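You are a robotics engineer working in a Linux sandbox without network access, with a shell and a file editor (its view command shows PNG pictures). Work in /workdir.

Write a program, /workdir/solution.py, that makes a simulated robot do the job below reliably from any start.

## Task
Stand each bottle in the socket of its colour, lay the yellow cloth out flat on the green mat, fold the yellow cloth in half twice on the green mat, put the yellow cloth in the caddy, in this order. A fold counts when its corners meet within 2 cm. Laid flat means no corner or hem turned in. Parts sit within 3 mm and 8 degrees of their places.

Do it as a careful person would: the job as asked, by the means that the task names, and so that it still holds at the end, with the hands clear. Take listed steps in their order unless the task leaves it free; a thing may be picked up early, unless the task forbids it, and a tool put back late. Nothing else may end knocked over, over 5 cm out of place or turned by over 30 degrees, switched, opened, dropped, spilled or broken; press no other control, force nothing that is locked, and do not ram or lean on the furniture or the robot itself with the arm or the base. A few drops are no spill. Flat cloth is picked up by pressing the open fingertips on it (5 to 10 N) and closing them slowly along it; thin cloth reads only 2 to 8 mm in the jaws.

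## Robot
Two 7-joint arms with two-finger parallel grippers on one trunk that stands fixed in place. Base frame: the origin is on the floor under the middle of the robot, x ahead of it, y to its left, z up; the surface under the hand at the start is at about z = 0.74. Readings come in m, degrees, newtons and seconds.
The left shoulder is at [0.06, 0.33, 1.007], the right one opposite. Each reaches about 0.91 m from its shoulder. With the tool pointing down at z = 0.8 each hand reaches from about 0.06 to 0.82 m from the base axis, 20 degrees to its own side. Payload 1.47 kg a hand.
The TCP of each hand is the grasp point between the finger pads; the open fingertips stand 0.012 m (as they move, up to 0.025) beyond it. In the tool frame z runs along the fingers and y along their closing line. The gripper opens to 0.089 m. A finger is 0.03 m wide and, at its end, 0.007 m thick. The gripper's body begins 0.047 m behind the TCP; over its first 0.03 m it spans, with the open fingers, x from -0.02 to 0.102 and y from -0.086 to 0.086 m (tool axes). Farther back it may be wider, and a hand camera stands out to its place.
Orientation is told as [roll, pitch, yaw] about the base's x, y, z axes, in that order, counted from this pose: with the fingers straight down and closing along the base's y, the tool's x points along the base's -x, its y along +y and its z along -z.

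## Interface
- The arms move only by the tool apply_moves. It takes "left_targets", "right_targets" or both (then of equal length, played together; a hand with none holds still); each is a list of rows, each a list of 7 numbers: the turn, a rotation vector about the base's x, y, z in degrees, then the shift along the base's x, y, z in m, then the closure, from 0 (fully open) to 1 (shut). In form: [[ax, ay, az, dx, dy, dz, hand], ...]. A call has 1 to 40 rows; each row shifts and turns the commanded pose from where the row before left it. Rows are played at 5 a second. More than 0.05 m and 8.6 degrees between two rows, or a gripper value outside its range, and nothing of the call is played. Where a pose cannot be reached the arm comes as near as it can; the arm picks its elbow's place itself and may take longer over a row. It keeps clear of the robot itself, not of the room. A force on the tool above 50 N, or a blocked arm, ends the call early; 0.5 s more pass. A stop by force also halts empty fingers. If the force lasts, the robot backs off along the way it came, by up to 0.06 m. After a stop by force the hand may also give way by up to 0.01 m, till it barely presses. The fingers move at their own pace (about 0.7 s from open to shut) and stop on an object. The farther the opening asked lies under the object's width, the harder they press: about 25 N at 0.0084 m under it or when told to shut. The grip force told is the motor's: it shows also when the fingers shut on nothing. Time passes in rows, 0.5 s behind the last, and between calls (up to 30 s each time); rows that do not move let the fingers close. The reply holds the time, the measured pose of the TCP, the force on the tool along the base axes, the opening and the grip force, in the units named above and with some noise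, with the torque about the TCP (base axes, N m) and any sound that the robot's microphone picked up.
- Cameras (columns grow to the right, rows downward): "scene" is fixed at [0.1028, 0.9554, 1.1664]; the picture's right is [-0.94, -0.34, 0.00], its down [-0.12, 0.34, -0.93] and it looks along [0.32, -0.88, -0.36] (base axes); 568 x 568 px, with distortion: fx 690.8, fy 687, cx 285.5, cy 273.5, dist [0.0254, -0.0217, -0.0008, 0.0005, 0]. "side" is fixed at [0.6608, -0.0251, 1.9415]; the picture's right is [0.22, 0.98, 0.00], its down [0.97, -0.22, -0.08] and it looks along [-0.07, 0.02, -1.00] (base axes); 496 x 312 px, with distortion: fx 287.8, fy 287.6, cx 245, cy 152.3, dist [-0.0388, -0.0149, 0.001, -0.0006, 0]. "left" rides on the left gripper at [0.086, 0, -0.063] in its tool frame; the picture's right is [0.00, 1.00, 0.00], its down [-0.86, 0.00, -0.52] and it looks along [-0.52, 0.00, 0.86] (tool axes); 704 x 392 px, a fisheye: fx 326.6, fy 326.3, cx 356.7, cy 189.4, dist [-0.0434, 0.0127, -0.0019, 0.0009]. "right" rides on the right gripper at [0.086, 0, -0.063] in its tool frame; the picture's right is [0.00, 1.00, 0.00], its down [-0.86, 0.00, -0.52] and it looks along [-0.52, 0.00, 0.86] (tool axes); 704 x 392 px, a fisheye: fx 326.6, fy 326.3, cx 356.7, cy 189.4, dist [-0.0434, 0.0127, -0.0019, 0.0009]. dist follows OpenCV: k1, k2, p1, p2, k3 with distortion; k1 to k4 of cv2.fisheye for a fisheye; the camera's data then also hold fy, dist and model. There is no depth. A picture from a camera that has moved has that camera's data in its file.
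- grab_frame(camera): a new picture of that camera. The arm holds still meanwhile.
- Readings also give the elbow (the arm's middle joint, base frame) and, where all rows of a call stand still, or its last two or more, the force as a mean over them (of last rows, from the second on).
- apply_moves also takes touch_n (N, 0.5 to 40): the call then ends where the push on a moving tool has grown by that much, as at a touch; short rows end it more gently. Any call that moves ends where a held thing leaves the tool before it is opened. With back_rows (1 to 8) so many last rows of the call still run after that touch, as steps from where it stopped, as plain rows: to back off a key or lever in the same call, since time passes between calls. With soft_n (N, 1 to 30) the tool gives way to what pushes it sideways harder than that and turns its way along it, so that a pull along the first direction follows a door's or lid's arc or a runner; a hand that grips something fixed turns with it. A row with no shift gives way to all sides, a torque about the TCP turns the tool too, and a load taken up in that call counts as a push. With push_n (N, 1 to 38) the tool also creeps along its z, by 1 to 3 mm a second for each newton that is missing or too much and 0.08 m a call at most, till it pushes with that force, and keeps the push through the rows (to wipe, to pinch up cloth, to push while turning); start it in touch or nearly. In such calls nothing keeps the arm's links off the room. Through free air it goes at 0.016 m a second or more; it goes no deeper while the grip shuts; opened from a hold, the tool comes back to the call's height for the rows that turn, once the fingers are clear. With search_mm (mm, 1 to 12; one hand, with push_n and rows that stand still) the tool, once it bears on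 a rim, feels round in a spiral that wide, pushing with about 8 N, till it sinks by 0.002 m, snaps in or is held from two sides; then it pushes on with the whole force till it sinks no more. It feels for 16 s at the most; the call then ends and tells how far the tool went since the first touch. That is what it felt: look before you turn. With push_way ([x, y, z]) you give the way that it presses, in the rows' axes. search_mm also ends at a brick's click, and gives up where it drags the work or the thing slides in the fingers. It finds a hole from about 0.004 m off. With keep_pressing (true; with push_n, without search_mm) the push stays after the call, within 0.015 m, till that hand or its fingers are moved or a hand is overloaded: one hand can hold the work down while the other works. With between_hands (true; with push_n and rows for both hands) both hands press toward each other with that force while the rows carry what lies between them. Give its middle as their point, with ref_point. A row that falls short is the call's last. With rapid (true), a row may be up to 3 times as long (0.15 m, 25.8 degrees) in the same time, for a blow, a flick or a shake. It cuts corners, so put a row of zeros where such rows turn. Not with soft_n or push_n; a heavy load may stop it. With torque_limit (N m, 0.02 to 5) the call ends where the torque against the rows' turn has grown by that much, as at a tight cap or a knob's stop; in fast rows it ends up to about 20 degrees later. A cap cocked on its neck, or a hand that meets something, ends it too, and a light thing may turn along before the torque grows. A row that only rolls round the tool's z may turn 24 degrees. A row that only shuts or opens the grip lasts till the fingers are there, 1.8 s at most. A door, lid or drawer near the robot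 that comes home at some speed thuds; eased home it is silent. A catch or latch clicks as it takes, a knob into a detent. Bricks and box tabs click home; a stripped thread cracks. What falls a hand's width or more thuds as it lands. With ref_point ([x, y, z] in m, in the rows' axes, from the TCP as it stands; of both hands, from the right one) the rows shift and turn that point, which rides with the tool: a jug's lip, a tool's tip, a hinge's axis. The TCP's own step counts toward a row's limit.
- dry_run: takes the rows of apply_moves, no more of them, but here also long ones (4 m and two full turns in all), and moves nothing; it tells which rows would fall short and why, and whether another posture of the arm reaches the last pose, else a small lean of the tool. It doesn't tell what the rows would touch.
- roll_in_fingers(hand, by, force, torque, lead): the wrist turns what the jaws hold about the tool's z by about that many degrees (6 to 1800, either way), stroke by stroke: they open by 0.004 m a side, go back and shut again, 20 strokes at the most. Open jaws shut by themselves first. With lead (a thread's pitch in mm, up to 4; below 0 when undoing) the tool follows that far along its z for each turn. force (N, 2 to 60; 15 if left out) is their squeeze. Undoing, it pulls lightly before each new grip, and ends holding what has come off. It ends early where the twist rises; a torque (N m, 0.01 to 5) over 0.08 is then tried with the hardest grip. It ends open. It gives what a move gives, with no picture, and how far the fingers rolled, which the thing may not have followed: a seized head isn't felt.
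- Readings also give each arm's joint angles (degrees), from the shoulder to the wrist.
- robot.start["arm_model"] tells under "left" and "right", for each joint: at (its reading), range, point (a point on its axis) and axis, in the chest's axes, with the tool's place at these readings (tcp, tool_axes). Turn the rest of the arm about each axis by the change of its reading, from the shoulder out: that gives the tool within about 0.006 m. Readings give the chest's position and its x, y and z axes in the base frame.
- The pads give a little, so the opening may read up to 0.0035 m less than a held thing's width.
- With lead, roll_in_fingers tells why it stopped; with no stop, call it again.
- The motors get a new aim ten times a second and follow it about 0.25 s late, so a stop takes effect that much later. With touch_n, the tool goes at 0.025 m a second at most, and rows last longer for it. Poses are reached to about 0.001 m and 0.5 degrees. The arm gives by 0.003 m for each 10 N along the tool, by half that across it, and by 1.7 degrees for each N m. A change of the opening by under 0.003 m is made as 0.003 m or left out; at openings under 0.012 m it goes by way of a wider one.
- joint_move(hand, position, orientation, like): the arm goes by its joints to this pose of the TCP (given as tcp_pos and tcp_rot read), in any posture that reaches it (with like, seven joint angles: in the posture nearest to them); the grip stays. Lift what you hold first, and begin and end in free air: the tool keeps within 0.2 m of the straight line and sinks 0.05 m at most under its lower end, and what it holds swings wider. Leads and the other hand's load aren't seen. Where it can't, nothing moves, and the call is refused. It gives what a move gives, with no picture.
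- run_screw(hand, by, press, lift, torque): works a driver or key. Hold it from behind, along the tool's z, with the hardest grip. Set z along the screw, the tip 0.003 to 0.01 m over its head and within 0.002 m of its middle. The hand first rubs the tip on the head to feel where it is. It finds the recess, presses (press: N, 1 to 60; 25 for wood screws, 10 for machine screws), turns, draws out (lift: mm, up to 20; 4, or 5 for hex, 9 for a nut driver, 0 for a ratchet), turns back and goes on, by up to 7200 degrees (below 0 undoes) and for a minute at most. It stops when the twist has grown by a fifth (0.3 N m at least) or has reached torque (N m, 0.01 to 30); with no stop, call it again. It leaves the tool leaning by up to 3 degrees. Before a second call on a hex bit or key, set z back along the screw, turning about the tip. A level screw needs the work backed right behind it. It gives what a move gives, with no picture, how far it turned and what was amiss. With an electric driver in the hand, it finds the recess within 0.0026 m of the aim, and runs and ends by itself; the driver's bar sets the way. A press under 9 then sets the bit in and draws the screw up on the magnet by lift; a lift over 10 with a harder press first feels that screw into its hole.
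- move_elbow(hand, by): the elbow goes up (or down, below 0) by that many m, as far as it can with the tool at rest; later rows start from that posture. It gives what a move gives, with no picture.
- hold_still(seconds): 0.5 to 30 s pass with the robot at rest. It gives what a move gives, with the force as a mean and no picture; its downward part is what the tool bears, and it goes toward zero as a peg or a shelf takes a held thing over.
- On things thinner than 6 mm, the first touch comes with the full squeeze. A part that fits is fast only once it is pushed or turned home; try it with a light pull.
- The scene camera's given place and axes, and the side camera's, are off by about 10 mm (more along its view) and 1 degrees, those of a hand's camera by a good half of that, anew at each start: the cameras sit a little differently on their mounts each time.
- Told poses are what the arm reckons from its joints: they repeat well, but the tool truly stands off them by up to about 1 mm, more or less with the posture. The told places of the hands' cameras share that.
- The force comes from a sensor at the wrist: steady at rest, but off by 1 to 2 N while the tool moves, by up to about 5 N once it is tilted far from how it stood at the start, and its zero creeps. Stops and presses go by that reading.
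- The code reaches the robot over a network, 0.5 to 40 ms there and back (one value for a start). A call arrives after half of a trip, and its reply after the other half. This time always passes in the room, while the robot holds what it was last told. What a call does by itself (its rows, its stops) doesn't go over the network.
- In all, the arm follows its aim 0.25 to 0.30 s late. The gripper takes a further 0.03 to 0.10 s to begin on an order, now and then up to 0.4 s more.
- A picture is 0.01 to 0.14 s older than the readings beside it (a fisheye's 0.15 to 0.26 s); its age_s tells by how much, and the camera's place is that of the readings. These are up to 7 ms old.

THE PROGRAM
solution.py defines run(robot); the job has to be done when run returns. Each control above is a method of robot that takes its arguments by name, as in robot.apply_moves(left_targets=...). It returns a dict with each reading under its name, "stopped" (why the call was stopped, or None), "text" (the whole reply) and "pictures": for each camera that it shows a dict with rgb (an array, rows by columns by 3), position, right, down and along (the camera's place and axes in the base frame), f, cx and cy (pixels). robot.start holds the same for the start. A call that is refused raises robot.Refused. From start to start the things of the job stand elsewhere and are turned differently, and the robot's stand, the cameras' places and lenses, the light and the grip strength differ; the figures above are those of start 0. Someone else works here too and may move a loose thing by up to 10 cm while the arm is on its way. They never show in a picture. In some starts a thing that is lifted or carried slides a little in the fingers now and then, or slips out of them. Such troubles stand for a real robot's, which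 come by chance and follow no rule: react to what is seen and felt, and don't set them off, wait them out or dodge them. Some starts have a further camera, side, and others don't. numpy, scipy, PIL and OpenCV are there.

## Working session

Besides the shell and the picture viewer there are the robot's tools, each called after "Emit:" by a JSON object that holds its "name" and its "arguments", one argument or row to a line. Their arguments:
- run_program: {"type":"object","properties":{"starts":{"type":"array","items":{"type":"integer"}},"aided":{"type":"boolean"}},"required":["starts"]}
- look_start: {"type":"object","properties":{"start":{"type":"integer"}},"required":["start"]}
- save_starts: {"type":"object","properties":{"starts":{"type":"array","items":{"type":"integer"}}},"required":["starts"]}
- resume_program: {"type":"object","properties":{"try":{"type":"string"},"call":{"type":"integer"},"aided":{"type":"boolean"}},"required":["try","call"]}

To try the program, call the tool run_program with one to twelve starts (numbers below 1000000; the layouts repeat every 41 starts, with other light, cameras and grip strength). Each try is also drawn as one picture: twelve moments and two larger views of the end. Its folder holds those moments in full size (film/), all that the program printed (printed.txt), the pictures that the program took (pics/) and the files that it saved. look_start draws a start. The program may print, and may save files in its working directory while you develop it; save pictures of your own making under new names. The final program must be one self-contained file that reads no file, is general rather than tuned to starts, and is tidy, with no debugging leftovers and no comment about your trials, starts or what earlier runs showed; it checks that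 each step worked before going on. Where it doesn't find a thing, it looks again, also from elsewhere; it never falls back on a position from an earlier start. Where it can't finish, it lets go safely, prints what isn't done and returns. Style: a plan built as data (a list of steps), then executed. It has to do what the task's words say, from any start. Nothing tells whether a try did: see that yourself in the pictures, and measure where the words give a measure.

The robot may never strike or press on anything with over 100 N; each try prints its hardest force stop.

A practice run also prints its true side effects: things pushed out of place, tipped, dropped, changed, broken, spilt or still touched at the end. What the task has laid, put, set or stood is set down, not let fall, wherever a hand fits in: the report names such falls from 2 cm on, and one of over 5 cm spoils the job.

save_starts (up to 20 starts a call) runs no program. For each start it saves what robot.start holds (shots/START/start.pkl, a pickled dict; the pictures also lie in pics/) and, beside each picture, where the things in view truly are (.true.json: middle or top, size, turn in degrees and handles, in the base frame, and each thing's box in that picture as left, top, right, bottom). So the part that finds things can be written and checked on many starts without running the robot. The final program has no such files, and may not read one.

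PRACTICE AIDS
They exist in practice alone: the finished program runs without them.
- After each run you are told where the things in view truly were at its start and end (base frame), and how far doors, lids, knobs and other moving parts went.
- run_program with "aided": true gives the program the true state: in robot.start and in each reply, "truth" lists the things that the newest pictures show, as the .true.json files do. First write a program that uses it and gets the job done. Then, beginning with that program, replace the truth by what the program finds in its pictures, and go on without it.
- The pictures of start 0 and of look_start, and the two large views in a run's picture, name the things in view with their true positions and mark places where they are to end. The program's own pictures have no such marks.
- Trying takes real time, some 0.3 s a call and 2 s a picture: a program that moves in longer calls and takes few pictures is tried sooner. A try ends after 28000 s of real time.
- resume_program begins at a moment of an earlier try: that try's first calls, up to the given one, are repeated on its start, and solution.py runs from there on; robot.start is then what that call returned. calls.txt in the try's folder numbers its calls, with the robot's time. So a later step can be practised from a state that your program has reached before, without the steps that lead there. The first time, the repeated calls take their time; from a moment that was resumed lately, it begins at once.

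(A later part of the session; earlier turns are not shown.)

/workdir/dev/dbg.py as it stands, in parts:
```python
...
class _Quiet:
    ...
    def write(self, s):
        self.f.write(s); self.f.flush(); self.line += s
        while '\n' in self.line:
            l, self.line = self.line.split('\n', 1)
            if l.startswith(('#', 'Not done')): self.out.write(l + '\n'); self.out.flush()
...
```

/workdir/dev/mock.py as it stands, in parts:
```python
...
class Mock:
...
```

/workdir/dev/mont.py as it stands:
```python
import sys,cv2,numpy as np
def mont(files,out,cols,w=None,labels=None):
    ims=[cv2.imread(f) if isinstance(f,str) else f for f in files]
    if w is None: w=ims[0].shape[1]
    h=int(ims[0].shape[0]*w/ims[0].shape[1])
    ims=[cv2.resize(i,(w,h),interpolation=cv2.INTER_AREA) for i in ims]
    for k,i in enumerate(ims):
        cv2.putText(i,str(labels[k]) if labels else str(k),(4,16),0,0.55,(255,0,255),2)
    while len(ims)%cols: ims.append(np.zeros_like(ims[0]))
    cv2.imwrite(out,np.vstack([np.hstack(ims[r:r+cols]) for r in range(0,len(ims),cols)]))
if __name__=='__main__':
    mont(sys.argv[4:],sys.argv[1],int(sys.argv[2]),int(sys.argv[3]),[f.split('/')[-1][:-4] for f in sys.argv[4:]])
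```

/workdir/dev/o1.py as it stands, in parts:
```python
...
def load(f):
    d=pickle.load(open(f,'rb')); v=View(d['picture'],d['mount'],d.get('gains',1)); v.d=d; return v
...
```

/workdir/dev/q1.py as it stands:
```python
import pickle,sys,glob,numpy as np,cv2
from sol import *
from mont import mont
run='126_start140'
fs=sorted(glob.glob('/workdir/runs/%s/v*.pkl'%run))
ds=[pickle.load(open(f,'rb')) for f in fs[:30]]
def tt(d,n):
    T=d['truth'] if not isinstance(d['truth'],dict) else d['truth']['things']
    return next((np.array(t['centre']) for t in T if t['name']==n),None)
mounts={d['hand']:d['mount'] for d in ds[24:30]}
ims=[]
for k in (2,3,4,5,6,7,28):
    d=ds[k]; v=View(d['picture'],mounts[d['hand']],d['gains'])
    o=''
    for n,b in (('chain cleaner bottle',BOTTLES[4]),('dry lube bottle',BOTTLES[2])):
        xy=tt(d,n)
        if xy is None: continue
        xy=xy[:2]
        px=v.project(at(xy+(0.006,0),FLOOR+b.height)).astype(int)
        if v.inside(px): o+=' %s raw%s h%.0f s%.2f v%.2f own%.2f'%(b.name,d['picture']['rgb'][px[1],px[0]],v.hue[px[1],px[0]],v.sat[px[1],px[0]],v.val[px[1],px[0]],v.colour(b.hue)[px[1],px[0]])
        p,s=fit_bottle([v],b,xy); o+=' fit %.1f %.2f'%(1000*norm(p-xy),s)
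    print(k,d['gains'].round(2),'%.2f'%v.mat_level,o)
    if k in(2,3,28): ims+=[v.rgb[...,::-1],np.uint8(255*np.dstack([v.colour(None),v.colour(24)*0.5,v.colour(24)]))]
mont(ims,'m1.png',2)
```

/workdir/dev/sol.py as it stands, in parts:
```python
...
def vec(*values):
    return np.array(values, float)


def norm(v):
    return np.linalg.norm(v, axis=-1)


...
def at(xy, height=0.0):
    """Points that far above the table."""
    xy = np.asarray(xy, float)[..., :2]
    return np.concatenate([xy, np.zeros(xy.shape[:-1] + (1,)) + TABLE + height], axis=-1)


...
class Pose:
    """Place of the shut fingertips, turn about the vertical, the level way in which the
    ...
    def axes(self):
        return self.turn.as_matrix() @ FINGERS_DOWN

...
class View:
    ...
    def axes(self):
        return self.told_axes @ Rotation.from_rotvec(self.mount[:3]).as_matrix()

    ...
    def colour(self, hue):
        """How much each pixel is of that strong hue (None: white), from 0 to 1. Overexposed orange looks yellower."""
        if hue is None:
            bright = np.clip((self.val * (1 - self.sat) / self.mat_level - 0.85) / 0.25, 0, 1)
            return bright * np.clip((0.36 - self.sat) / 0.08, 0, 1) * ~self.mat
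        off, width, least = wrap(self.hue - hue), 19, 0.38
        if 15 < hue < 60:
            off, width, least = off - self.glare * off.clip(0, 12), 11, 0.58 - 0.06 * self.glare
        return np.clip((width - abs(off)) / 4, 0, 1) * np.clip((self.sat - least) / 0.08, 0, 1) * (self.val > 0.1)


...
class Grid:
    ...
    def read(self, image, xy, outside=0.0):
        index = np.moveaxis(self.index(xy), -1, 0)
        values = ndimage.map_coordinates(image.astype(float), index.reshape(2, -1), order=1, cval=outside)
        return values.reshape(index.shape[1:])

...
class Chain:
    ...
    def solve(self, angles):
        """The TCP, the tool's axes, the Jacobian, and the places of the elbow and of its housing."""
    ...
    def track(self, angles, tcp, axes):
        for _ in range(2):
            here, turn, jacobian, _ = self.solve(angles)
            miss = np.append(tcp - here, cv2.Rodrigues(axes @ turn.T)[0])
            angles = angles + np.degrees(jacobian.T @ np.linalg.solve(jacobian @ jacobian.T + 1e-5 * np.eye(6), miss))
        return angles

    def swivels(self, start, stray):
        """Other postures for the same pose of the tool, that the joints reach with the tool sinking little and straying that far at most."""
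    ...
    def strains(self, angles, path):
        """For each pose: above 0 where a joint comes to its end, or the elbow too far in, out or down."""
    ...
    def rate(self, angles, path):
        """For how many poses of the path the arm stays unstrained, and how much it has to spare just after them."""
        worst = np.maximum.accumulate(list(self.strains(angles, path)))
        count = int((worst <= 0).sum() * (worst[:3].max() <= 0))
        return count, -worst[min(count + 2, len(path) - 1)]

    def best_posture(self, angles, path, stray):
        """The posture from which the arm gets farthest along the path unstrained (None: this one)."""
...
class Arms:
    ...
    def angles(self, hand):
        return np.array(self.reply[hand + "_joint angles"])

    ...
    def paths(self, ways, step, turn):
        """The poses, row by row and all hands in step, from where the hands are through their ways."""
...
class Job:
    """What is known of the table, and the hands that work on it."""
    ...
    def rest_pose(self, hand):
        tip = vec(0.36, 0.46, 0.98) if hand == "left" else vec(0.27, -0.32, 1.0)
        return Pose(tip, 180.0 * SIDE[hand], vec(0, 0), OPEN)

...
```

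```bash
cd /workdir; for s in 145 153 155; do grep -B3 -m1 'TROUBLE fold_second' runs/143_start$s/log.txt | cut -c1-420; echo; done; grep -B6 -A4 -m1 'TROUBLE survey' runs/143_start147/log.txt | cut -c1-330; cd dev; sed -i "s/run='126_start140'/run='143_start150'/; s/for k in (2,3,4,5,6,7,28)/for k in (2,3,4,5,6,7)/; s/if k in(2,3,28)/if k in(2,3,6)/; s/ds\[24:30\]/ds[8:10]/" q1.py; python3 q1.py
```

```text
# pinched 5.9 from 50
   . n7 t525.9 r13 r[0.313, 0.3075, 0.7459] y-288 l[0.0, 0.0] F[0.3, 0.6, 1.9] g4.3 b[-0.07  1.15] p[-0.07  1.15] 
   . n10 t529.2 r13 r[0.2913, 0.3156, 0.7403] y-288 l[0.0, 0.0] F[-0.1, -0.5, 5.6] g50.5 b[-0.09  1.14] p[-0.06  1.15]  right hand out of reach, approached as far as the arm can: row 10 (row 10: the arm would meet the ro
# TROUBLE fold_second an arm fell short of its way t529

   . n7 t475.9 r7 r[0.3203, 0.3084, 0.7459] y-288 l[0.0, 0.0] F[0.8, 3.1, 0.0] g2.4 b[-0.07  1.15] p[-0.07  1.15] 
   . n10 t479.2 r10 r[0.2972, 0.3157, 0.7392] y-289 l[1.0, 0.0] F[0.3, -0.6, 5.4] g50.0 b[-0.08  1.14] p[-0.06  1.15] 
   . n2 t480.7 r4 r[0.297, 0.3157, 0.7396] y-289 l[1.0, 1.0] F[-0.3, -0.2, 2.0] g50.0 b[-0.08  1.14] p[-0.09  1.16]  right hand out of reach, approached as far as the arm can: row 1 (row 1: the arm would meet the othe
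# TROUBLE fold_second an arm fell short of its way t480

   . n7 t557.6 r12 r[0.3183, 0.2693, 0.7459] y-289 l[0.0, -0.0] F[0.4, 1.9, 1.1] g2.3 b[-0.07  1.18] p[-0.07  1.18] 
   . n10 t560.1 r13 r[0.2971, 0.2771, 0.7392] y-289 l[1.0, 0.0] F[1.4, -0.6, 5.9] g50.4 b[-0.07  1.18] p[-0.07  1.18] 
   . n2 t561.1 r4 r[0.2848, 0.2789, 0.7559] y-289 l[0.0, -0.0] F[0.0, 0.5, -0.1] g49.9 b[-0.08  1.18] p[-0.08  1.19]  right hand out of reach, approached as far as the arm can: row 2 (row 2: the arm would meet the othe
# TROUBLE fold_second an arm fell short of its way t561

   . tuck right [-11.0, -10.0, 40.0, 134.0, 2.0, 33.0, 14.0] [12.0, -8.0, 17.0, 134.0, -6.0, 33.0, 19.0] [[0.06, -0.31, 1.3], [0.11, -0.4, 1.31]] t21.2 r2 
   . n10 t23.7 r2 r[0.5217, -0.1032, 0.94] y-98 l[2.0, 19.0] F[-0.1, 0.0, -0.4] g88.9 b[-0.4  1.3] p[-0.4  1.3] 
   . tuck right [13.0, 2.0, 6.0, 118.0, 22.0, 53.0, -75.0] [51.0, 3.0, -33.0, 118.0, 24.0, 54.0, -76.0] [[0.12, -0.3, 1.3], [0.15, -0.39, 1.3]] t25.4 r1 
   . n4 t26.8 r1 r[0.5255, -0.1057, 0.9401] y-85 l[-2.0, 22.0] F[-0.2, 0.2, -0.1] g88.9 b[-0.38  1.3 ] p[-0.38  1.3 ] 
   . tuck right [48.0, 6.0, -33.0, 114.0, 29.0, 60.0, -94.0] [81.0, 14.0, -70.0, 113.0, 39.0, 65.0, -101.0] [[0.12, -0.25, 1.29], [0.14, -0.34, 1.31]] t28.6 r1 
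   . n3 t29.9 r1 r[0.4828, -0.1405, 0.9477] y-101 l[-2.0, 18.0] F[0.2, 0.2, -0.3] g88.9 b[-0.47  1.28] p[-0.48  1.27]  the right forearm leant on something, up to 42 N stopped in row 3 (right hand): the arm was blocked (forearm on something outside); the commanded pos
# TROUBLE survey stopped in row 3 (right hand): the arm was blocked (forearm on something outside); the commanded pose is now the measured one []
Looking again: stopped in row 3 (right hand): the arm was blocked (forearm on something outside); the commanded pose is now the measured one
   . tuck right [87.0, -13.0, -68.0, 124.0, 7.0, 57.0, -63.0] [-20.0, -5.0, 34.0, 123.0, 24.0, 60.0, -76.0] [[0.09, -0.31, 1.3], [0.11, -0.4, 1.31]] t33.1 r2 
   . n14 t36.5 r2 l[0.4497, 0.1893, 1.0604] y180 l[22.0, 0.0] F[0.3, 0.0, 0.1] g88.9 b[0.3  1.29] p[0.3  1.29] r[0.4498, -0.2102, 1.0603] y-180 l[22.0, 0.0] F[0.3, 0.4, 0.1] g88.9 b[-0.3   1.29] p[-0.3   1.29] 
   caddy (array([ 0.4839, -0.0461, -0.3052]), 401) 2
2 [1.06 1.   0.94] 0.44  orange raw[235 127  41] h25 s0.84 v0.98 own1.00 fit 1.2 0.66 white raw[120 118 107] h39 s0.20 v0.50 own0.28 fit 0.9 0.12
3 [1.06 1.   0.94] 0.40  orange raw[229 125  37] h26 s0.86 v0.96 own1.00 fit 0.9 0.95 white raw[115 112 102] h38 s0.21 v0.47 own0.36 fit 2.3 0.31
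4 [1.06 1.   0.94] 0.37  orange raw[162  79  24] h22 s0.87 v0.68 own1.00 fit 0.4 0.95 white raw[144 142 131] h38 s0.20 v0.60 own1.00 fit 0.4 0.53
5 [1.05 1.   0.92] 0.39  orange raw[38 38 36] h43 s0.17 v0.16 own0.00 fit 0.0 0.00 white raw[113 111 103] h38 s0.21 v0.47 own0.44 fit 1.5 0.16
6 [1.05 1.   0.92] 0.40  fit 1.9 1.00 white raw[172 170 162] h39 s0.17 v0.71 own1.00 fit 1.5 0.58
7 [1.05 1.   0.92] 0.39  orange raw[201 101  29] h24 s0.87 v0.83 own1.00 fit 0.9 0.89 fit 2.8 0.47
```

View /workdir/dev/m1.png

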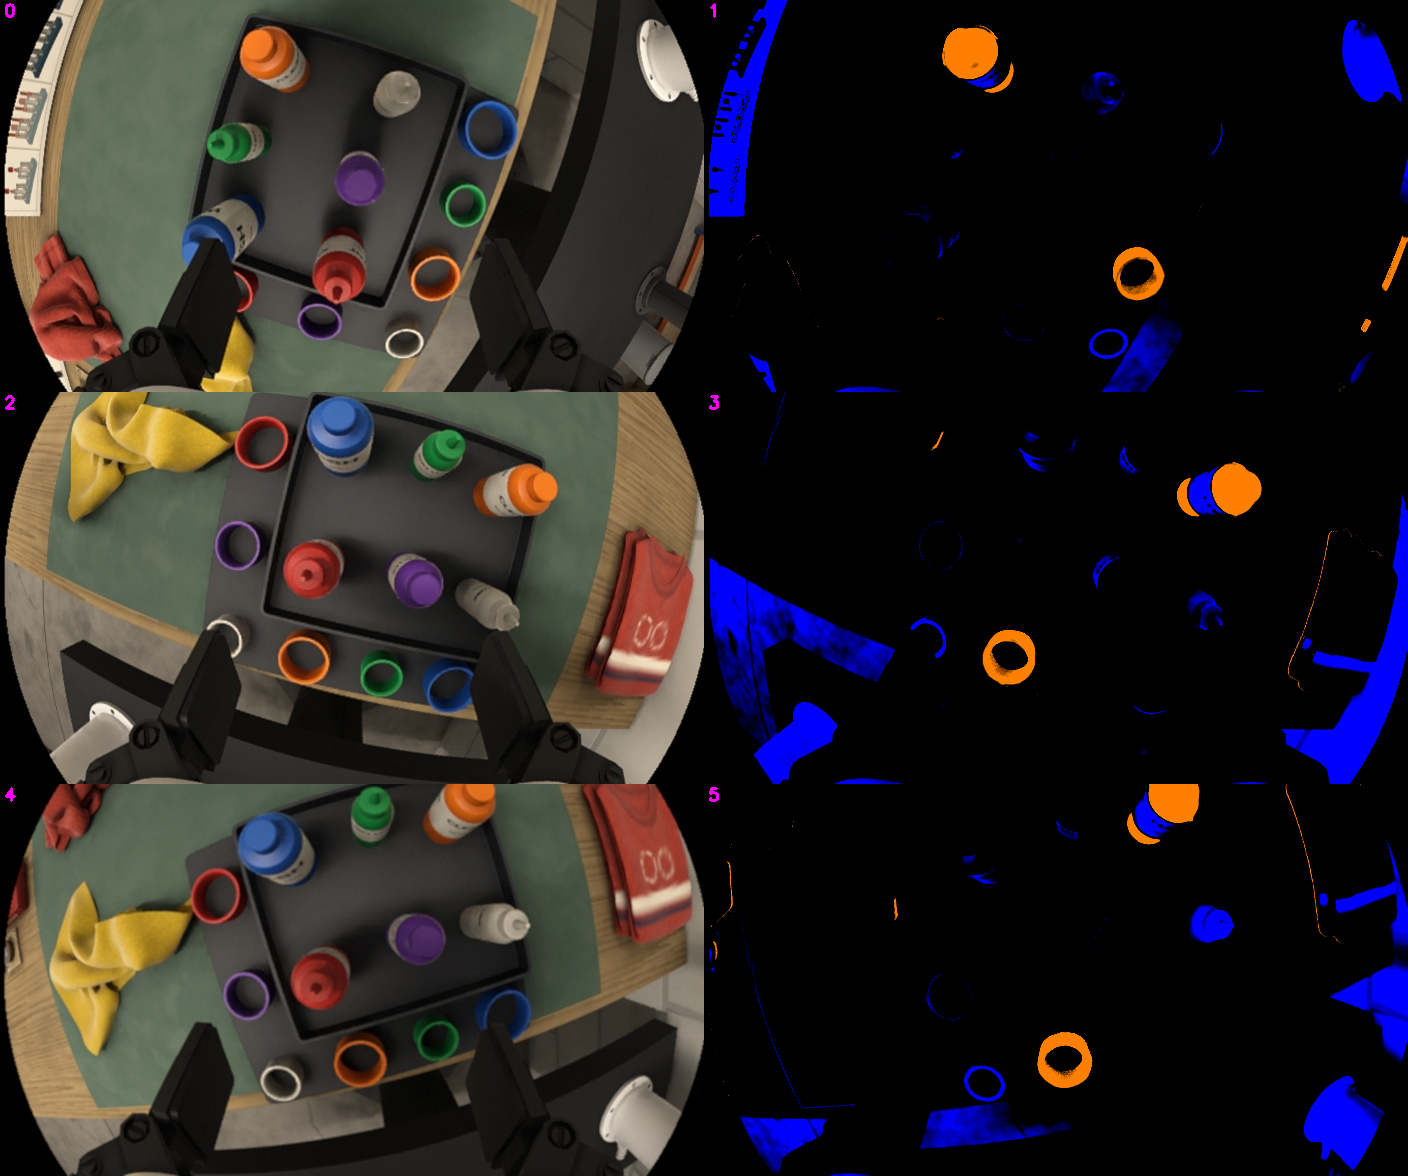

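```bash
cd /workdir/dev; cp sol.py sol_old.py; cat > ed.py <<'E'
def sub(p,a,b):
    p='/workdir/dev/src/'+p; s=open(p).read(); assert s.count(a)==1,(p,a,s.count(a)); open(p,'w').write(s.replace(a,b))
E
python3 - <<'E'
from ed import sub
sub('10_core.py','''            bright = np.clip((self.val * (1 - self.sat) / self.mat_level - 0.85) / 0.25, 0, 1)
''','''            grey = self.val * (1 - self.sat)
            around = cv2.morphologyEx(grey, cv2.MORPH_OPEN, np.ones((81, 81), np.uint8))
            bright = np.clip((grey / np.clip(1.8 * around, 0.7 * self.mat_level, self.mat_level) - 0.85) / 0.25, 0, 1)
''')
E
./mk.sh; sed -i "s#^runs=.*#runs=sorted(glob.glob('/workdir/runs/126_*'))+sorted(glob.glob('/workdir/runs/143_*'))#" q2.py; OMP_NUM_THREADS=1 python3 q2.py | sed 's/ o [0-9./ ]*//g'
cat > q6.py <<'E'
import mock, sol as S, numpy as np
r=mock.Mock({'right_joint angles':[48.0, 6.0, -33.0, 114.0, 29.0, 60.0, -94.0]}); job=S.Job(r); arms=job.arms; ch=arms.chain['right']
path=arms.paths({'right':job.rest_pose('right')},0.05,12)['right'][1:]
q=arms.angles('right'); print(len(path),ch.range.tolist())
for o in [q]+list(ch.swivels(q,0.09))[::2]:
    print(o.round(),ch.rate(o,path),np.round(list(ch.strains(o,path)),2)[:6])
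E
python3 q6.py
```

```text
126_start132 | e2733 n6 err0.3 w 0.77/0 0.63/1| e2840 n6 err0.3 w 0.88/1 0.82/1
126_start133 | e3108 n6 err1.2 w 0.82/2 0.78/2| e3213 n6 err1.2 w 0.91/2 0.91/2
126_start134 | e3011 n6 err2.1 w 0.81/1 0.87/1| e3117 n6 err2.1 w 0.92/1 0.87/1
126_start135 | e2601 n6 err0.9 w 0.61/1 0.60/2| e2622 n6 err0.8 w 0.77/1 0.83/2
126_start136 | e2821 n6 err1.3 w 0.79/1 0.66/1| e2927 n6 err1.3 w 0.91/1 0.76/2
126_start137 | e2967 n6 err1.1 w 0.68/1 0.75/1| e3097 n6 err1.2 w 0.92/1 0.82/1
126_start138 | e2788 n6 err1.7 w 0.76/1 0.77/2| e2907 n6 err1.7 w 0.92/1 0.91/2
126_start139 | e2809 n6 err0.7 w 0.75/1 0.74/1| e2891 n6 err0.8 w 0.93/1 0.80/1
126_start140 | e2506 n6 err1.0 w 0.64/0| e2478 n6 err1.0 w 0.80/0
126_start141 | e3017 n6 err1.2 w 0.82/0 0.83/1| e3141 n6 err1.2 w 0.95/0 0.86/1
126_start142 | e2574 n6 err1.0 w 0.77/1 0.70/1| e2702 n6 err1.0 w 0.92/1 0.83/1
126_start143 | e2953 n6 err1.4 w 0.74/1 0.69/1| e3019 n6 err1.4 w 0.81/1 0.74/1
143_start144 | e2905 n6 err1.3 w 0.72/1 0.75/1| e3035 n6 err1.3 w 0.89/1 0.85/1
143_start145 | e2833 n6 err0.8 w 0.88/2 0.82/1| e2881 n6 err0.8 w 0.95/2 0.82/1
143_start146 | e2541 n6 err1.6 w 0.88/1 0.57/1| e2534 n6 err1.6 w 0.93/1 0.77/1
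143_start147 | e2911 n6 err1.7 w 0.80/2 0.59/2| e3036 n6 err1.7 w 0.95/2 0.81/2
143_start148 | e2833 n6 err0.6 w 0.74/1 0.67/0| e2934 n6 err0.6 w 0.97/1 0.89/0
143_start149 | e2740 n6 err0.8 w 0.66/1 0.75/2| e2865 n6 err0.8 w 0.89/1 0.81/2
143_start150 | e2281 n5 err1.1 w 0.86/0 0.56/0| e2280 n6 err1.1 w 0.97/0 0.89/0
143_start151 | e2780 n6 err0.8 w 0.77/1 0.73/1| e2881 n6 err0.8 w 0.90/1 0.77/1
143_start152 | e2768 n6 err1.7 w 0.78/3 0.68/4| e2887 n6 err1.7 w 0.93/3 0.85/4
143_start153 | e2917 n6 err0.8 w 0.82/1 0.73/1| e3028 n6 err0.7 w 0.95/1 0.78/2
143_start154 | e2582 n6 err1.3 w 0.72/1 0.74/1| e2672 n6 err1.3 w 0.92/1 0.89/2
143_start155 | e3138 n6 err1.2 w 0.78/1 0.80/2| e3238 n6 err1.2 w 0.90/1 0.80/2
15 [[-175.0, 175.0], [-116.0, 118.0], [-175.0, 175.0], [-3.0, 181.0], [-175.0, 175.0], [-95.0, 178.0], [-175.0, 175.0]]
[ 48.   6. -33. 114.  29.  60. -94.] (0, np.float64(-0.07063812977247941)) [0.06 0.06 0.07 0.08 0.08 0.09]
[ 40.   6. -24. 114.  28.  60. -93.] (0, np.float64(-0.059069749999472176)) [0.05 0.05 0.06 0.07 0.07 0.07]
[-140.   -6.  156.  114.   28.   60.  -93.] (0, np.float64(-0.05903944939511285)) [0.05 0.05 0.06 0.07 0.07 0.07]
[ 31.   5. -16. 114.  27.  59. -93.] (0, np.float64(-0.04787986488076146)) [0.04 0.04 0.05 0.05 0.06 0.06]
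[-149.   -5.  164.  114.   27.   59.  -93.] (0, np.float64(-0.047849749541508224)) [0.04 0.04 0.05 0.05 0.06 0.06]
[ 23.   5.  -7. 114.  26.  59. -92.] (0, np.float64(-0.03681605198925708)) [0.03 0.03 0.04 0.04 0.04 0.04]
[-157.   -5.  173.  114.   26.   59.  -92.] (0, np.float64(-0.04504210749116206)) [0.04 0.04 0.05 0.05 0.05 0.05]
[ 15.   5.   1. 114.  25.  59. -91.] (0, np.float64(-0.025562652827484045)) [0.02 0.02 0.03 0.03 0.03 0.02]
[-165.   -5.  181.  114.   25.   59.  -91.] (0, np.float64(-0.052846054999177765)) [0.05 0.05 0.05 0.05 0.05 0.06]
[  7.   5.  10. 114.  24.  58. -91.] (0, np.float64(-0.014244348058146894)) [0.01 0.01 0.01 0.01 0.01 0.  ]
[-173.   -5.  190.  114.   24.   58.  -91.] (0, np.float64(-0.06076219228219663)) [0.06 0.06 0.06 0.06 0.06 0.06]
[  88.   22.  -80.  112.   47.   70. -106.] (0, np.float64(-0.02952187083423107)) [0.03 0.03 0.03 0.03 0.02 0.02]
[-10.   6.  27. 115.  23.  58. -90.] (13, np.float64(-0.009802227820919754)) [-0.   -0.01 -0.01 -0.02 -0.03 -0.03]
[-190.   -6.  207.  115.   23.   58.  -90.] (0, np.float64(-0.07678373897709784)) [0.08 0.08 0.08 0.08 0.08 0.08]
[  90.   36.  -90.  111.   59.   81. -112.] (0, np.float64(-0.010165503396040634)) [ 0.01 -0.    0.    0.01  0.01  0.01]
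[-26.   7.  44. 115.  20.  57. -88.] (8, np.float64(-0.009519904719141306)) [-0.01 -0.01 -0.02 -0.02 -0.02 -0.01]
[-34.   8.  53. 115.  18.  56. -86.] (6, np.float64(-0.010462183792430692)) [-0.   -0.01 -0.02 -0.01 -0.01 -0.  ]
[-42.  10.  61. 115.  16.  56. -85.] (0, np.float64(-0.006631195885534112)) [ 0.01 -0.   -0.    0.    0.01  0.01]
[-49.  12.  69. 115.  12.  55. -82.] (0, np.float64(-0.04048792225464075)) [0.04 0.02 0.03 0.03 0.03 0.03]
[-54.  16.  76. 115.   6.  55. -78.] (0, np.float64(-0.10043730045195487)) [0.1  0.09 0.1  0.1  0.11 0.11]
```

```bash
cd /workdir/dev; grep -n 'joint_move' ../runs/143_start147/calls.txt | head -8 | cut -c1-260; cat > q6.py <<'E'
import mock, sol as S, numpy as np, pickle
d=pickle.load(open('/workdir/runs/143_start147/v005.pkl','rb')); print(d['t'],d['state']['right_joint angles'],d['state']['right_tcp_pos'],d['state']['right_tcp_rot'])
r=mock.Mock(d['state']); job=S.Job(r); arms=job.arms; ch=arms.chain['right']
P=arms.paths({'right':job.rest_pose('right')},0.04,7.5)['right'][1:]
path=arms.paths({'right':P},0.05,12)['right'][1:]
q=arms.angles('right'); print(len(path),ch.best_posture(q,path,0.09))
for o in [q]+list(ch.swivels(q,0.09)):
    if ch.rate(o,path)[0]: print(o.round(),ch.rate(o,path),np.round(list(ch.strains(o,path)),2)[:6])
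E
python3 q6.py
```

```text
1:1 2.8 s joint_move
6:6 13.0 s joint_move
11:11 21.2 s joint_move
13:13 25.4 s joint_move
16:16 28.6 s joint_move
18:18 33.1 s joint_move
23:23 40.8 s joint_move
28:28 49.1 s joint_move
26.8 [47.9, 6.5, -32.7, 113.6, 29.3, 60.3, -94.3] [0.5264, -0.115, 0.9633] [-0.1, 22.0, -84.9]
14 [  83.8021   17.2558  -74.0017  112.2512   42.4222   67.2548 -102.9604]
[  84.   17.  -74.  112.   42.   67. -103.] (6, np.float64(-0.007174947225768549)) [-0.03 -0.02 -0.02 -0.01 -0.01 -0.  ]
[  87.   23.  -80.  112.   48.   71. -106.] (5, np.float64(-0.008497461269836429)) [-0.02 -0.02 -0.01 -0.01 -0.    0.  ]
[  89.   29.  -85.  111.   54.   76. -110.] (3, np.float64(-0.008609323245103653)) [-0.   -0.   -0.    0.    0.01  0.01]
```

```bash
cd /workdir; for s in 145 155 154; do awk '/== fold_second/{c++} c==1' runs/143_start$s/log.txt | head -22 | cut -c1-330 | sed 's/F\[[^]]*\]//g; s/ p\[[^]]*\]//g' ; echo; done | grep -v pinched; sed -i 's/l\[:100\]/l[:220]/' dev/dbg.py
```

```text
== fold_second call? 501.0
   . tuck right [-68.0, -38.0, 104.0, 80.0, 22.0, 74.0, 42.0] [-78.0, -26.0, 125.0, 80.0, 4.0, 71.0, 52.0] [[0.07, -0.17, 1.26], [0.14, -0.22, 1.29]] t503.8 r2 
   . n8 t506.5 r1 l[0.3616, 0.4742, 0.9667] y218 l[11.0, -1.0]  g33.5 b[0.17 1.27] r[0.3516, 0.2472, 0.9662] y-238 l[10.0, -0.0]  g33.2 b[-0.15  1.25] 
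   . n3 t508.4 r1 l[0.3392, 0.4615, 0.9314] y233 l[6.0, -2.0]  g40.9 b[0.16 1.26] r[0.3254, 0.2768, 0.9313] y-259 l[6.0, -0.0]  g41.2 b[-0.12  1.23] 
   . n3 t509.7 r1 l[0.3163, 0.449, 0.896] y247 l[2.0, -2.0]  g48.0 b[0.15 1.26] r[0.2988, 0.3056, 0.8971] y-281 l[2.0, -0.0]  g47.7 b[-0.1  1.2] 
   . n1 t511.1 r1 l[0.3095, 0.4455, 0.8842] y252 l[1.0, -2.0]  g51.2 b[0.14 1.25] r[0.2896, 0.3156, 0.8849] y-288 l[-0.0, -0.0]  g50.8 b[-0.09  1.19] 
   . n4 t513.5 r1 l[0.3087, 0.4463, 0.754] y252 l[1.0, -3.0]  g51.2 b[0.22 1.3 ] r[0.2891, 0.3154, 0.7537] y-288 l[0.0, 0.0]  g50.8 b[-0.07  1.16] 
   . n3 t514.7 r2 l[0.3092, 0.4455, 0.7425] y252 l[1.0, -3.0]  g51.2 b[0.23 1.3 ] r[0.2895, 0.3152, 0.7433] y-288 l[0.0, 0.0]  g50.8 b[-0.06  1.15] 
   . n3 t516.4 r5 l[0.3117, 0.4466, 0.7394] y252 l[1.0, -2.0]  g49.9 b[0.23 1.3 ] r[0.2897, 0.3164, 0.7409] y-288 l[-0.0, 0.0]  g50.8 b[-0.06  1.15] 
   . n10 t519.0 r10 r[0.312, 0.311, 0.7435] y-288 l[-0.0, 1.0]  g7.1 b[-0.07  1.15] 
   . n8 t521.1 r10 r[0.3459, 0.3252, 0.7918] y-288 l[6.0, 16.0]  g4.3 b[-0.09  1.19] 
   . n10 t523.7 r11 l[0.3351, 0.4385, 0.7426] y252 l[1.0, -2.0]  g5.9 b[0.24 1.3 ] 
   . n7 t525.9 r13 r[0.313, 0.3075, 0.7459] y-288 l[0.0, 0.0]  g4.3 b[-0.07  1.15] 
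   . n10 t529.2 r13 r[0.2913, 0.3156, 0.7403] y-288 l[0.0, 0.0]  g50.5 b[-0.09  1.14]  right hand out of reach, approached as far as the arm can: row 10 (row 10: the arm would meet the ro
# TROUBLE fold_second an arm fell short of its way t529
Trouble at 'fold the cloth in half again': an arm fell short of its way
   . tuck right [-98.0, -59.0, 160.0, 64.0, 20.0, 60.0, 170.0] [-86.0, -67.0, 134.0, 62.0, 46.0, 68.0, 160.0] [[0.08, -0.04, 1.09], [0.14, -0.07, 1.15]] t530.8 r6 
   . n3 t532.0 r3 r[0.2919, 0.3153, 0.8349] y-288 l[1.0, 2.0]  g49.9 b[-0.09  1.19]  right hand out of reach, approached as far as the arm can: row 3 (row 3: the arm would meet the othe
   . n2 t533.5 r4 l[0.3351, 0.4388, 0.743] y252 l[1.0, -2.0]  g22.9 b[0.24 1.3 ] 
   . n5 t535.3 r3 l[0.333, 0.438, 0.9358] y252 l[1.0, -2.0]  g22.9 b[0.15 1.26] 

== fold_second call? 535.1
   . tuck left [-55.0, -37.0, 21.0, 134.0, 28.0, 65.0, -44.0] [-24.0, -34.0, -2.0, 136.0, 9.0, 59.0, -29.0] [[-0.05, 0.28, 1.28], [-0.01, 0.2, 1.28]] t537.5 r2 
   . tuck right [-63.0, -25.0, 107.0, 90.0, 8.0, 67.0, 47.0] [-69.0, -19.0, 117.0, 90.0, 0.0, 67.0, 52.0] [[0.06, -0.2, 1.28], [0.13, -0.26, 1.3]] t538.8 r1 
   . n10 t541.8 r2 l[0.3498, 0.4286, 0.9435] y227 l[8.0, -2.0]  g38.9 b[0.15 1.25] r[0.338, 0.2277, 0.9435] y-253 l[7.0, 0.0]  g37.5 b[-0.16  1.26] 
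   . n3 t543.1 r1 l[0.3274, 0.417, 0.9078] y242 l[4.0, -2.0]  g44.9 b[0.14 1.25] r[0.3116, 0.2574, 0.9084] y-275 l[3.0, -0.0]  g45.3 b[-0.13  1.24] 
   . n2 t544.2 r1 l[0.3119, 0.4087, 0.8849] y251 l[1.0, -2.0]  g49.9 b[0.14 1.24] r[0.2937, 0.2774, 0.8849] y-289 l[-0.0, -0.0]  g49.9 b[-0.11  1.22] 
   . n4 t545.7 r1 l[0.3126, 0.4084, 0.7541] y251 l[1.0, -3.0]  g49.9 b[0.2  1.29] r[0.2927, 0.2774, 0.7539] y-289 l[-0.0, 0.0]  g50.4 b[-0.08  1.18] 
   . n3 t546.9 r2 l[0.3131, 0.4092, 0.7435] y251 l[1.0, -3.0]  g49.9 b[0.21 1.3 ] r[0.2942, 0.2764, 0.7435] y-289 l[-0.0, 0.0]  g49.9 b[-0.07  1.18] 
   . n3 t548.0 r6 l[0.3141, 0.4094, 0.7393] y251 l[1.0, -3.0]  g50.8 b[0.22 1.3 ] r[0.2945, 0.2778, 0.7396] y-289 l[-0.0, 0.0]  g50.8 b[-0.07  1.18] 
   . n10 t550.5 r13 r[0.3165, 0.2717, 0.742] y-289 l[0.0, 1.0]  g6.0 b[-0.07  1.18] 
   . n8 t552.6 r10 r[0.3512, 0.2869, 0.7934] y-289 l[6.0, 16.0]  g2.3 b[-0.1   1.21] 
   . n10 t555.7 r16 l[0.3389, 0.4014, 0.7422] y251 l[1.0, -3.0]  g2.8 b[0.22 1.3 ] 
   . n7 t557.6 r12 r[0.3183, 0.2693, 0.7459] y-289 l[0.0, -0.0]  g2.3 b[-0.07  1.18] 
   . n10 t560.1 r13 r[0.2971, 0.2771, 0.7392] y-289 l[1.0, 0.0]  g50.4 b[-0.07  1.18] 
   . n2 t561.1 r4 r[0.2848, 0.2789, 0.7559] y-289 l[0.0, -0.0]  g49.9 b[-0.08  1.18]  right hand out of reach, approached as far as the arm can: row 2 (row 2: the arm would meet the othe
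# TROUBLE fold_second an arm fell short of its way t561
Trouble at 'fold the cloth in half again': an arm fell short of its way
   . n3 t562.4 r5 r[0.284, 0.2794, 0.8296] y-289 l[0.0, -0.0]  g49.9 b[-0.1   1.21]  right hand out of reach, approached as far as the arm can: row 3 (row 3: the arm would meet the othe
   . n2 t564.0 r5 l[0.3387, 0.4019, 0.7427] y251 l[1.0, -2.0]  g22.8 b[0.22 1.3 ] 
   . n5 t565.7 r4 l[0.3369, 0.4012, 0.9368] y251 l[1.0, -2.0]  g22.8 b[0.15 1.25] 

== fold_second call? 495.4
   . tuck left [-61.0, -30.0, 30.0, 128.0, 30.0, 62.0, -42.0] [-34.0, -26.0, 10.0, 129.0, 16.0, 57.0, -32.0] [[-0.0, 0.28, 1.29], [0.04, 0.19, 1.29]] t497.9 r2 
   . tuck right [-73.0, -34.0, 106.0, 83.0, 19.0, 69.0, 37.0] [-87.0, -22.0, 131.0, 84.0, 0.0, 67.0, 48.0] [[0.09, -0.19, 1.27], [0.16, -0.25, 1.29]] t499.4 r2 
   . n3 t501.1 r2 l[0.4542, 0.4548, 1.0254] y194 l[18.0, -1.0]  g20.7 b[0.18 1.28] r[0.4497, 0.1565, 1.0252] y-201 l[18.0, 0.0]  g21.9 b[-0.22  1.29] 
   . n5 t503.4 r3 l[0.4173, 0.4336, 0.9666] y218 l[11.0, -1.0]  g34.5 b[0.16 1.27] r[0.405, 0.2051, 0.9665] y-238 l[10.0, -0.0]  g33.9 b[-0.17  1.26] 
   . n3 t504.8 r1 l[0.3949, 0.4214, 0.932] y232 l[6.0, -2.0]  g40.5 b[0.16 1.26] r[0.379, 0.2355, 0.9318] y-259 l[6.0, 0.0]  g40.8 b[-0.15  1.25] 
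   . n3 t506.7 r2 l[0.3722, 0.4093, 0.8967] y247 l[3.0, -2.0]  g48.3 b[0.15 1.26] r[0.3524, 0.2644, 0.8966] y-281 l[2.0, -0.0]  g48.9 b[-0.12  1.22] 
   . n1 t507.5 r1 l[0.3652, 0.4051, 0.8845] y252 l[1.0, -2.0]  g48.3 b[0.14 1.26] r[0.3437, 0.2737, 0.8855] y-288 l[-0.0, -0.0]  g48.9 b[-0.12  1.21] 
   . n4 t509.2 r2 l[0.3654, 0.4038, 0.7544] y252 l[1.0, -3.0]  g48.3 b[0.22 1.3 ] r[0.3443, 0.2736, 0.7533] y-288 l[0.0, 0.0]  g48.9 b[-0.08  1.17] 
   . n3 t510.4 r2 l[0.3658, 0.4042, 0.7427] y252 l[1.0, -3.0]  g48.3 b[0.23 1.3 ] r[0.3435, 0.2749, 0.743] y-288 l[0.0, -0.0]  g48.9 b[-0.08  1.17] 
   . n3 t511.6 r4 l[0.3676, 0.4042, 0.7393] y252 l[1.0, -2.0]  g49.5 b[0.24 1.3 ] r[0.3442, 0.2759, 0.74] y-288 l[-0.0, 0.0]  g49.2 b[-0.08  1.17] 
   . n10 t514.7 r13 r[0.3654, 0.2709, 0.7421] y-288 l[0.0, 1.0]  g5.7 b[-0.08  1.16] 
   . n8 t516.8 r12 r[0.4026, 0.2828, 0.794] y-289 l[6.0, 16.0]  g5.1 b[-0.11  1.21] 
   . n10 t520.0 r14 l[0.3909, 0.3975, 0.7422] y252 l[1.0, -2.0]  g2.7 b[0.25 1.3 ] 
   . n7 t522.1 r11 r[0.3683, 0.2681, 0.7471] y-288 l[0.0, 1.0]  g5.1 b[-0.08  1.17] 
   . n10 t524.7 r11 r[0.3465, 0.2749, 0.7394] y-289 l[0.0, 0.0]  g50.7 b[-0.08  1.17] 
   . n2 t525.8 r5 r[0.3232, 0.2811, 0.7566] y-289 l[2.0, 1.0]  g50.4 b[-0.08  1.18] 
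   . n4 t527.1 r5 r[0.3257, 0.2827, 0.7426] y-288 l[2.0, 1.0]  g50.4 b[-0.08  1.17] 
   . n3 t528.3 r5 r[0.3262, 0.2831, 0.7389] y-288 l[2.0, 1.0]  g50.7 b[-0.07  1.17] 
   . n10 t530.9 r12 l[0.4117, 0.3581, 0.7928] y252 l[-6.0, -16.0]  g2.7 b[0.25 1.3 ] 
```

```bash
cd /workdir/dev; cat > q7.py <<'E'
import mock, sol as S, numpy as np, cv2
from sol import *
r=mock.Mock(); job=S.Job(r); arms=job.arms
def pts(ch,q):
    turn, shift, points = np.eye(3), np.zeros(3), []
    for point, line, angle in zip(ch.points, ch.lines, np.radians(q - ch.zero)):
        points.append(turn @ point + shift); turn = turn @ cv2.Rodrigues(line * angle)[0]; shift = points[-1] - turn @ point
    return np.array(points+[turn@ch.tcp+shift])
def reach(h,q,p):
    ch=arms.chain[h]; q=np.array(q,float); a,A=ch.solve(q)[:2]; R=Rotation.from_matrix(p.axes@A.T).as_rotvec()
    for t in np.linspace(0,1,20)[1:]: q=ch.track(q,a+t*(p.tcp-a),Rotation.from_rotvec(R*t).as_matrix()@A)
    return q
def dense(P): return np.vstack([np.linspace(a,b,12) for a,b in zip(P[3:-1],P[4:])])
L,Rr=arms.chain['left'],arms.chain['right']
for name,lp,rp in (('155 fail',(0.339,0.401),(0.285,0.279)),('153 fail',(0.34,0.44),(0.297,0.316)),('154 ok',(0.391,0.3975),(0.323,0.281))):
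    qr=reach('right',[-86,-67,134,62,46,68,160],Pose(at(rp,0.016),-289,vec(0,0),0.05)); ql=reach('left',[-24,-34,-2,136,9,59,-29],Pose(at(lp,0.003),252,vec(1,-2),0))
    print(name,qr.round(),pts(Rr,qr)[3:7].round(2).tolist())
    for q in [ql]+list(L.swivels(ql,1))[0:60:4]+list(L.swivels(ql,1))[1:60:4]:
        P=pts(L,q); B=dense(pts(Rr,qr)); A=dense(P); A=A[A[:,2]>0.95]; B=B[B[:,2]>0.95]
        if 0.28<P[3,1]<0.55: print('  ',q.round(),P[3].round(2),L.solve(q)[3][1][1].round(2),P[5].round(2),'%.3f'%norm(A[:,None]-B).min())
E
python3 q7.py | cut -c1-150 | head -50
```

```text
155 fail [-79. -59. 132.  76.  45.  64. 156.] [[0.05, -0.06, 1.13], [0.23, 0.22, 1.03], [0.23, 0.22, 1.03], [0.28, 0.28, 0.93]]
   [-39.  -9.  27. 166.  16.  22.  44.] [0.08 0.31 1.3 ] 0.22 [0.27 0.38 1.01] 0.124
   [-31.  -8.  18. 166.  13.  22.  47.] [0.08 0.32 1.3 ] 0.23 [0.27 0.38 1.01] 0.126
   [-16.  -8.   1. 166.   7.  21.  51.] [0.07 0.33 1.3 ] 0.24 [0.26 0.38 1.01] 0.130
   [ -1.  -8. -15. 166.   0.  21.  56.] [0.07 0.34 1.3 ] 0.25 [0.26 0.39 1.01] 0.134
   [ 14.  -9. -32. 166.  -7.  21.  61.] [0.06 0.36 1.3 ] 0.27 [0.26 0.4  1.01] 0.139
   [ 28. -11. -48. 166. -16.  22.  67.] [0.06 0.37 1.3 ] 0.29 [0.26 0.4  1.01] 0.144
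   [ 40. -14. -63. 165. -27.  24.  75.] [0.05 0.4  1.3 ] 0.31 [0.26 0.41 1.01] 0.149
   [ 49. -20. -75. 164. -41.  27.  84.] [0.04 0.43 1.29] 0.35 [0.26 0.43 1.01] 0.155
   [ 55. -30. -83. 162. -55.  35.  94.] [0.02 0.48 1.26] 0.4 [0.26 0.44 1.01] 0.160
   [ 58. -44. -87. 160. -67.  46. 102.] [-0.    0.53  1.22] 0.47 [0.27 0.45 1.01] 0.164
   [-46.  -9.  35. 166.  20.  22.  42.] [0.08 0.31 1.3 ] 0.21 [0.27 0.37 1.01] 0.122
   [-61. -11.  51. 165.  28.  24.  36.] [0.08 0.29 1.3 ] 0.2 [0.27 0.37 1.02] 0.117
153 fail [-87. -66. 133.  59.  45.  70. 161.] [[0.08, -0.05, 1.09], [0.25, 0.26, 1.03], [0.25, 0.26, 1.03], [0.3, 0.32, 0.93]]
   [-42.  -6.  21. 163.  11.  22.  41.] [0.09 0.33 1.3 ] 0.24 [0.27 0.41 1.01] 0.123
   [-34.  -5.  13. 163.   9.  22.  42.] [0.09 0.33 1.3 ] 0.24 [0.27 0.41 1.01] 0.125
   [-18.  -5.  -5. 163.   5.  22.  45.] [0.08 0.34 1.3 ] 0.25 [0.27 0.42 1.01] 0.128
   [ -2.  -6. -22. 164.   0.  22.  48.] [0.08 0.35 1.3 ] 0.26 [0.27 0.42 1.01] 0.130
   [ 14.  -7. -38. 163.  -5.  22.  52.] [0.07 0.36 1.3 ] 0.27 [0.26 0.42 1.01] 0.134
   [ 28.  -9. -55. 163. -13.  22.  58.] [0.07 0.37 1.3 ] 0.29 [0.26 0.43 1.01] 0.138
   [ 40. -13. -69. 163. -24.  24.  66.] [0.06 0.4  1.3 ] 0.32 [0.26 0.44 1.01] 0.145
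   [ 49. -19. -81. 161. -38.  27.  76.] [0.04 0.43 1.29] 0.35 [0.26 0.45 1.01] 0.151
   [ 53. -30. -87. 160. -53.  35.  86.] [0.02 0.47 1.26] 0.41 [0.26 0.47 1.01] 0.157
   [ 54. -43. -89. 158. -66.  46.  95.] [-0.01  0.52  1.22] 0.47 [0.27 0.48 1.01] 0.161
   [-50.  -6.  30. 163.  14.  22.  39.] [0.09 0.32 1.3 ] 0.24 [0.27 0.41 1.01] 0.122
   [-65.  -7.  46. 163.  20.  23.  35.] [0.09 0.31 1.3 ] 0.22 [0.27 0.4  1.02] 0.118
   [-80. -10.  62. 162.  28.  24.  29.] [0.1 0.3 1.3] 0.21 [0.28 0.4  1.02] 0.114
154 ok [-85. -62. 132.  70.  45.  67. 155.] [[0.07, -0.05, 1.11], [0.27, 0.23, 1.03], [0.27, 0.23, 1.03], [0.32, 0.28, 0.93]]
   [-40.   1.  27. 157.   5.  22.  55.] [0.11 0.34 1.3 ] 0.25 [0.31 0.38 1.01] 0.130
   [-48.   1.  36. 157.   5.  22.  55.] [0.11 0.34 1.3 ] 0.25 [0.31 0.39 1.01] 0.130
   [-57.   1.  44. 157.   5.  22.  56.] [0.11 0.34 1.3 ] 0.25 [0.31 0.39 1.01] 0.130
   [-65.   1.  53. 157.   4.  22.  56.] [0.11 0.34 1.3 ] 0.25 [0.31 0.39 1.01] 0.130
   [-74.   1.  61. 157.   3.  22.  56.] [0.11 0.35 1.3 ] 0.25 [0.31 0.39 1.01] 0.131
   [-82.   1.  69. 157.   2.  22.  57.] [0.11 0.35 1.3 ] 0.26 [0.31 0.39 1.01] 0.131
   [-90.   2.  77. 157.   0.  22.  59.] [0.11 0.35 1.3 ] 0.26 [0.31 0.39 1.01] 0.133
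   [-96.   4.  82. 157.  -5.  22.  62.] [0.11 0.36 1.3 ] 0.27 [0.31 0.39 1.01] 0.136
   [ 28.   1. -40. 157.   7.  22.  54.] [0.11 0.34 1.3 ] 0.25 [0.31 0.38 1.01] 0.129
   [ 79. -11. -96. 156. -21.  24.  74.] [0.1  0.4  1.29] 0.31 [0.31 0.41 1.01] 0.146
   [ 226.   -1. -237.  157.    8.   23.   53.] [0.11 0.34 1.3 ] 0.24 [0.31 0.38 1.01] 0.128
   [ 62.   2. -74. 157.  10.  23.  51.] [0.12 0.33 1.3 ] 0.24 [0.32 0.38 1.01] 0.126
   [ 75. -31. -96. 153. -54.  37.  98.] [0.07 0.5  1.25] 0.42 [0.32 0.44 1.01] 0.160
   [-31.   0.  19. 157.   5.  22.  55.] [0.11 0.34 1.3 ] 0.25 [0.31 0.38 1.01] 0.130
   [-23.   0.  10. 157.   5.  22.  55.] [0.11 0.34 1.3 ] 0.25 [0.31 0.38 1.01] 0.129
   [-14.   0.   2. 157.   6.  22.  55.] [0.11 0.34 1.3 ] 0.25 [0.31 0.38 1.01] 0.129
   [ -6.   0.  -7. 157.   6.  22.  55.] [0.11 0.34 1.3 ] 0.25 [0.31 0.38 1.01] 0.129
   [  3.   0. -15. 157.   6.  22.  54.] [0.11 0.34 1.3 ] 0.25 [0.31 0.38 1.01] 0.129
   [ 11.   1. -23. 157.   6.  22.  54.] [0.11 0.34 1.3 ] 0.25 [0.31 0.38 1.01] 0.129
   [ 20.   1. -32. 157.   6.  22.  54.] [0.11 0.34 1.3 ] 0.25 [0.31 0.38 1.01] 0.129
   [ 80.  -7. -96. 156. -12.  23.  68.] [0.1  0.38 1.3 ] 0.29 [0.31 0.4  1.01] 0.141
   [ 217.   -1. -229.  157.    7.   23.   54.] [0.11 0.34 1.3 ] 0.25 [0.31 0.38 1.01] 0.128
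```

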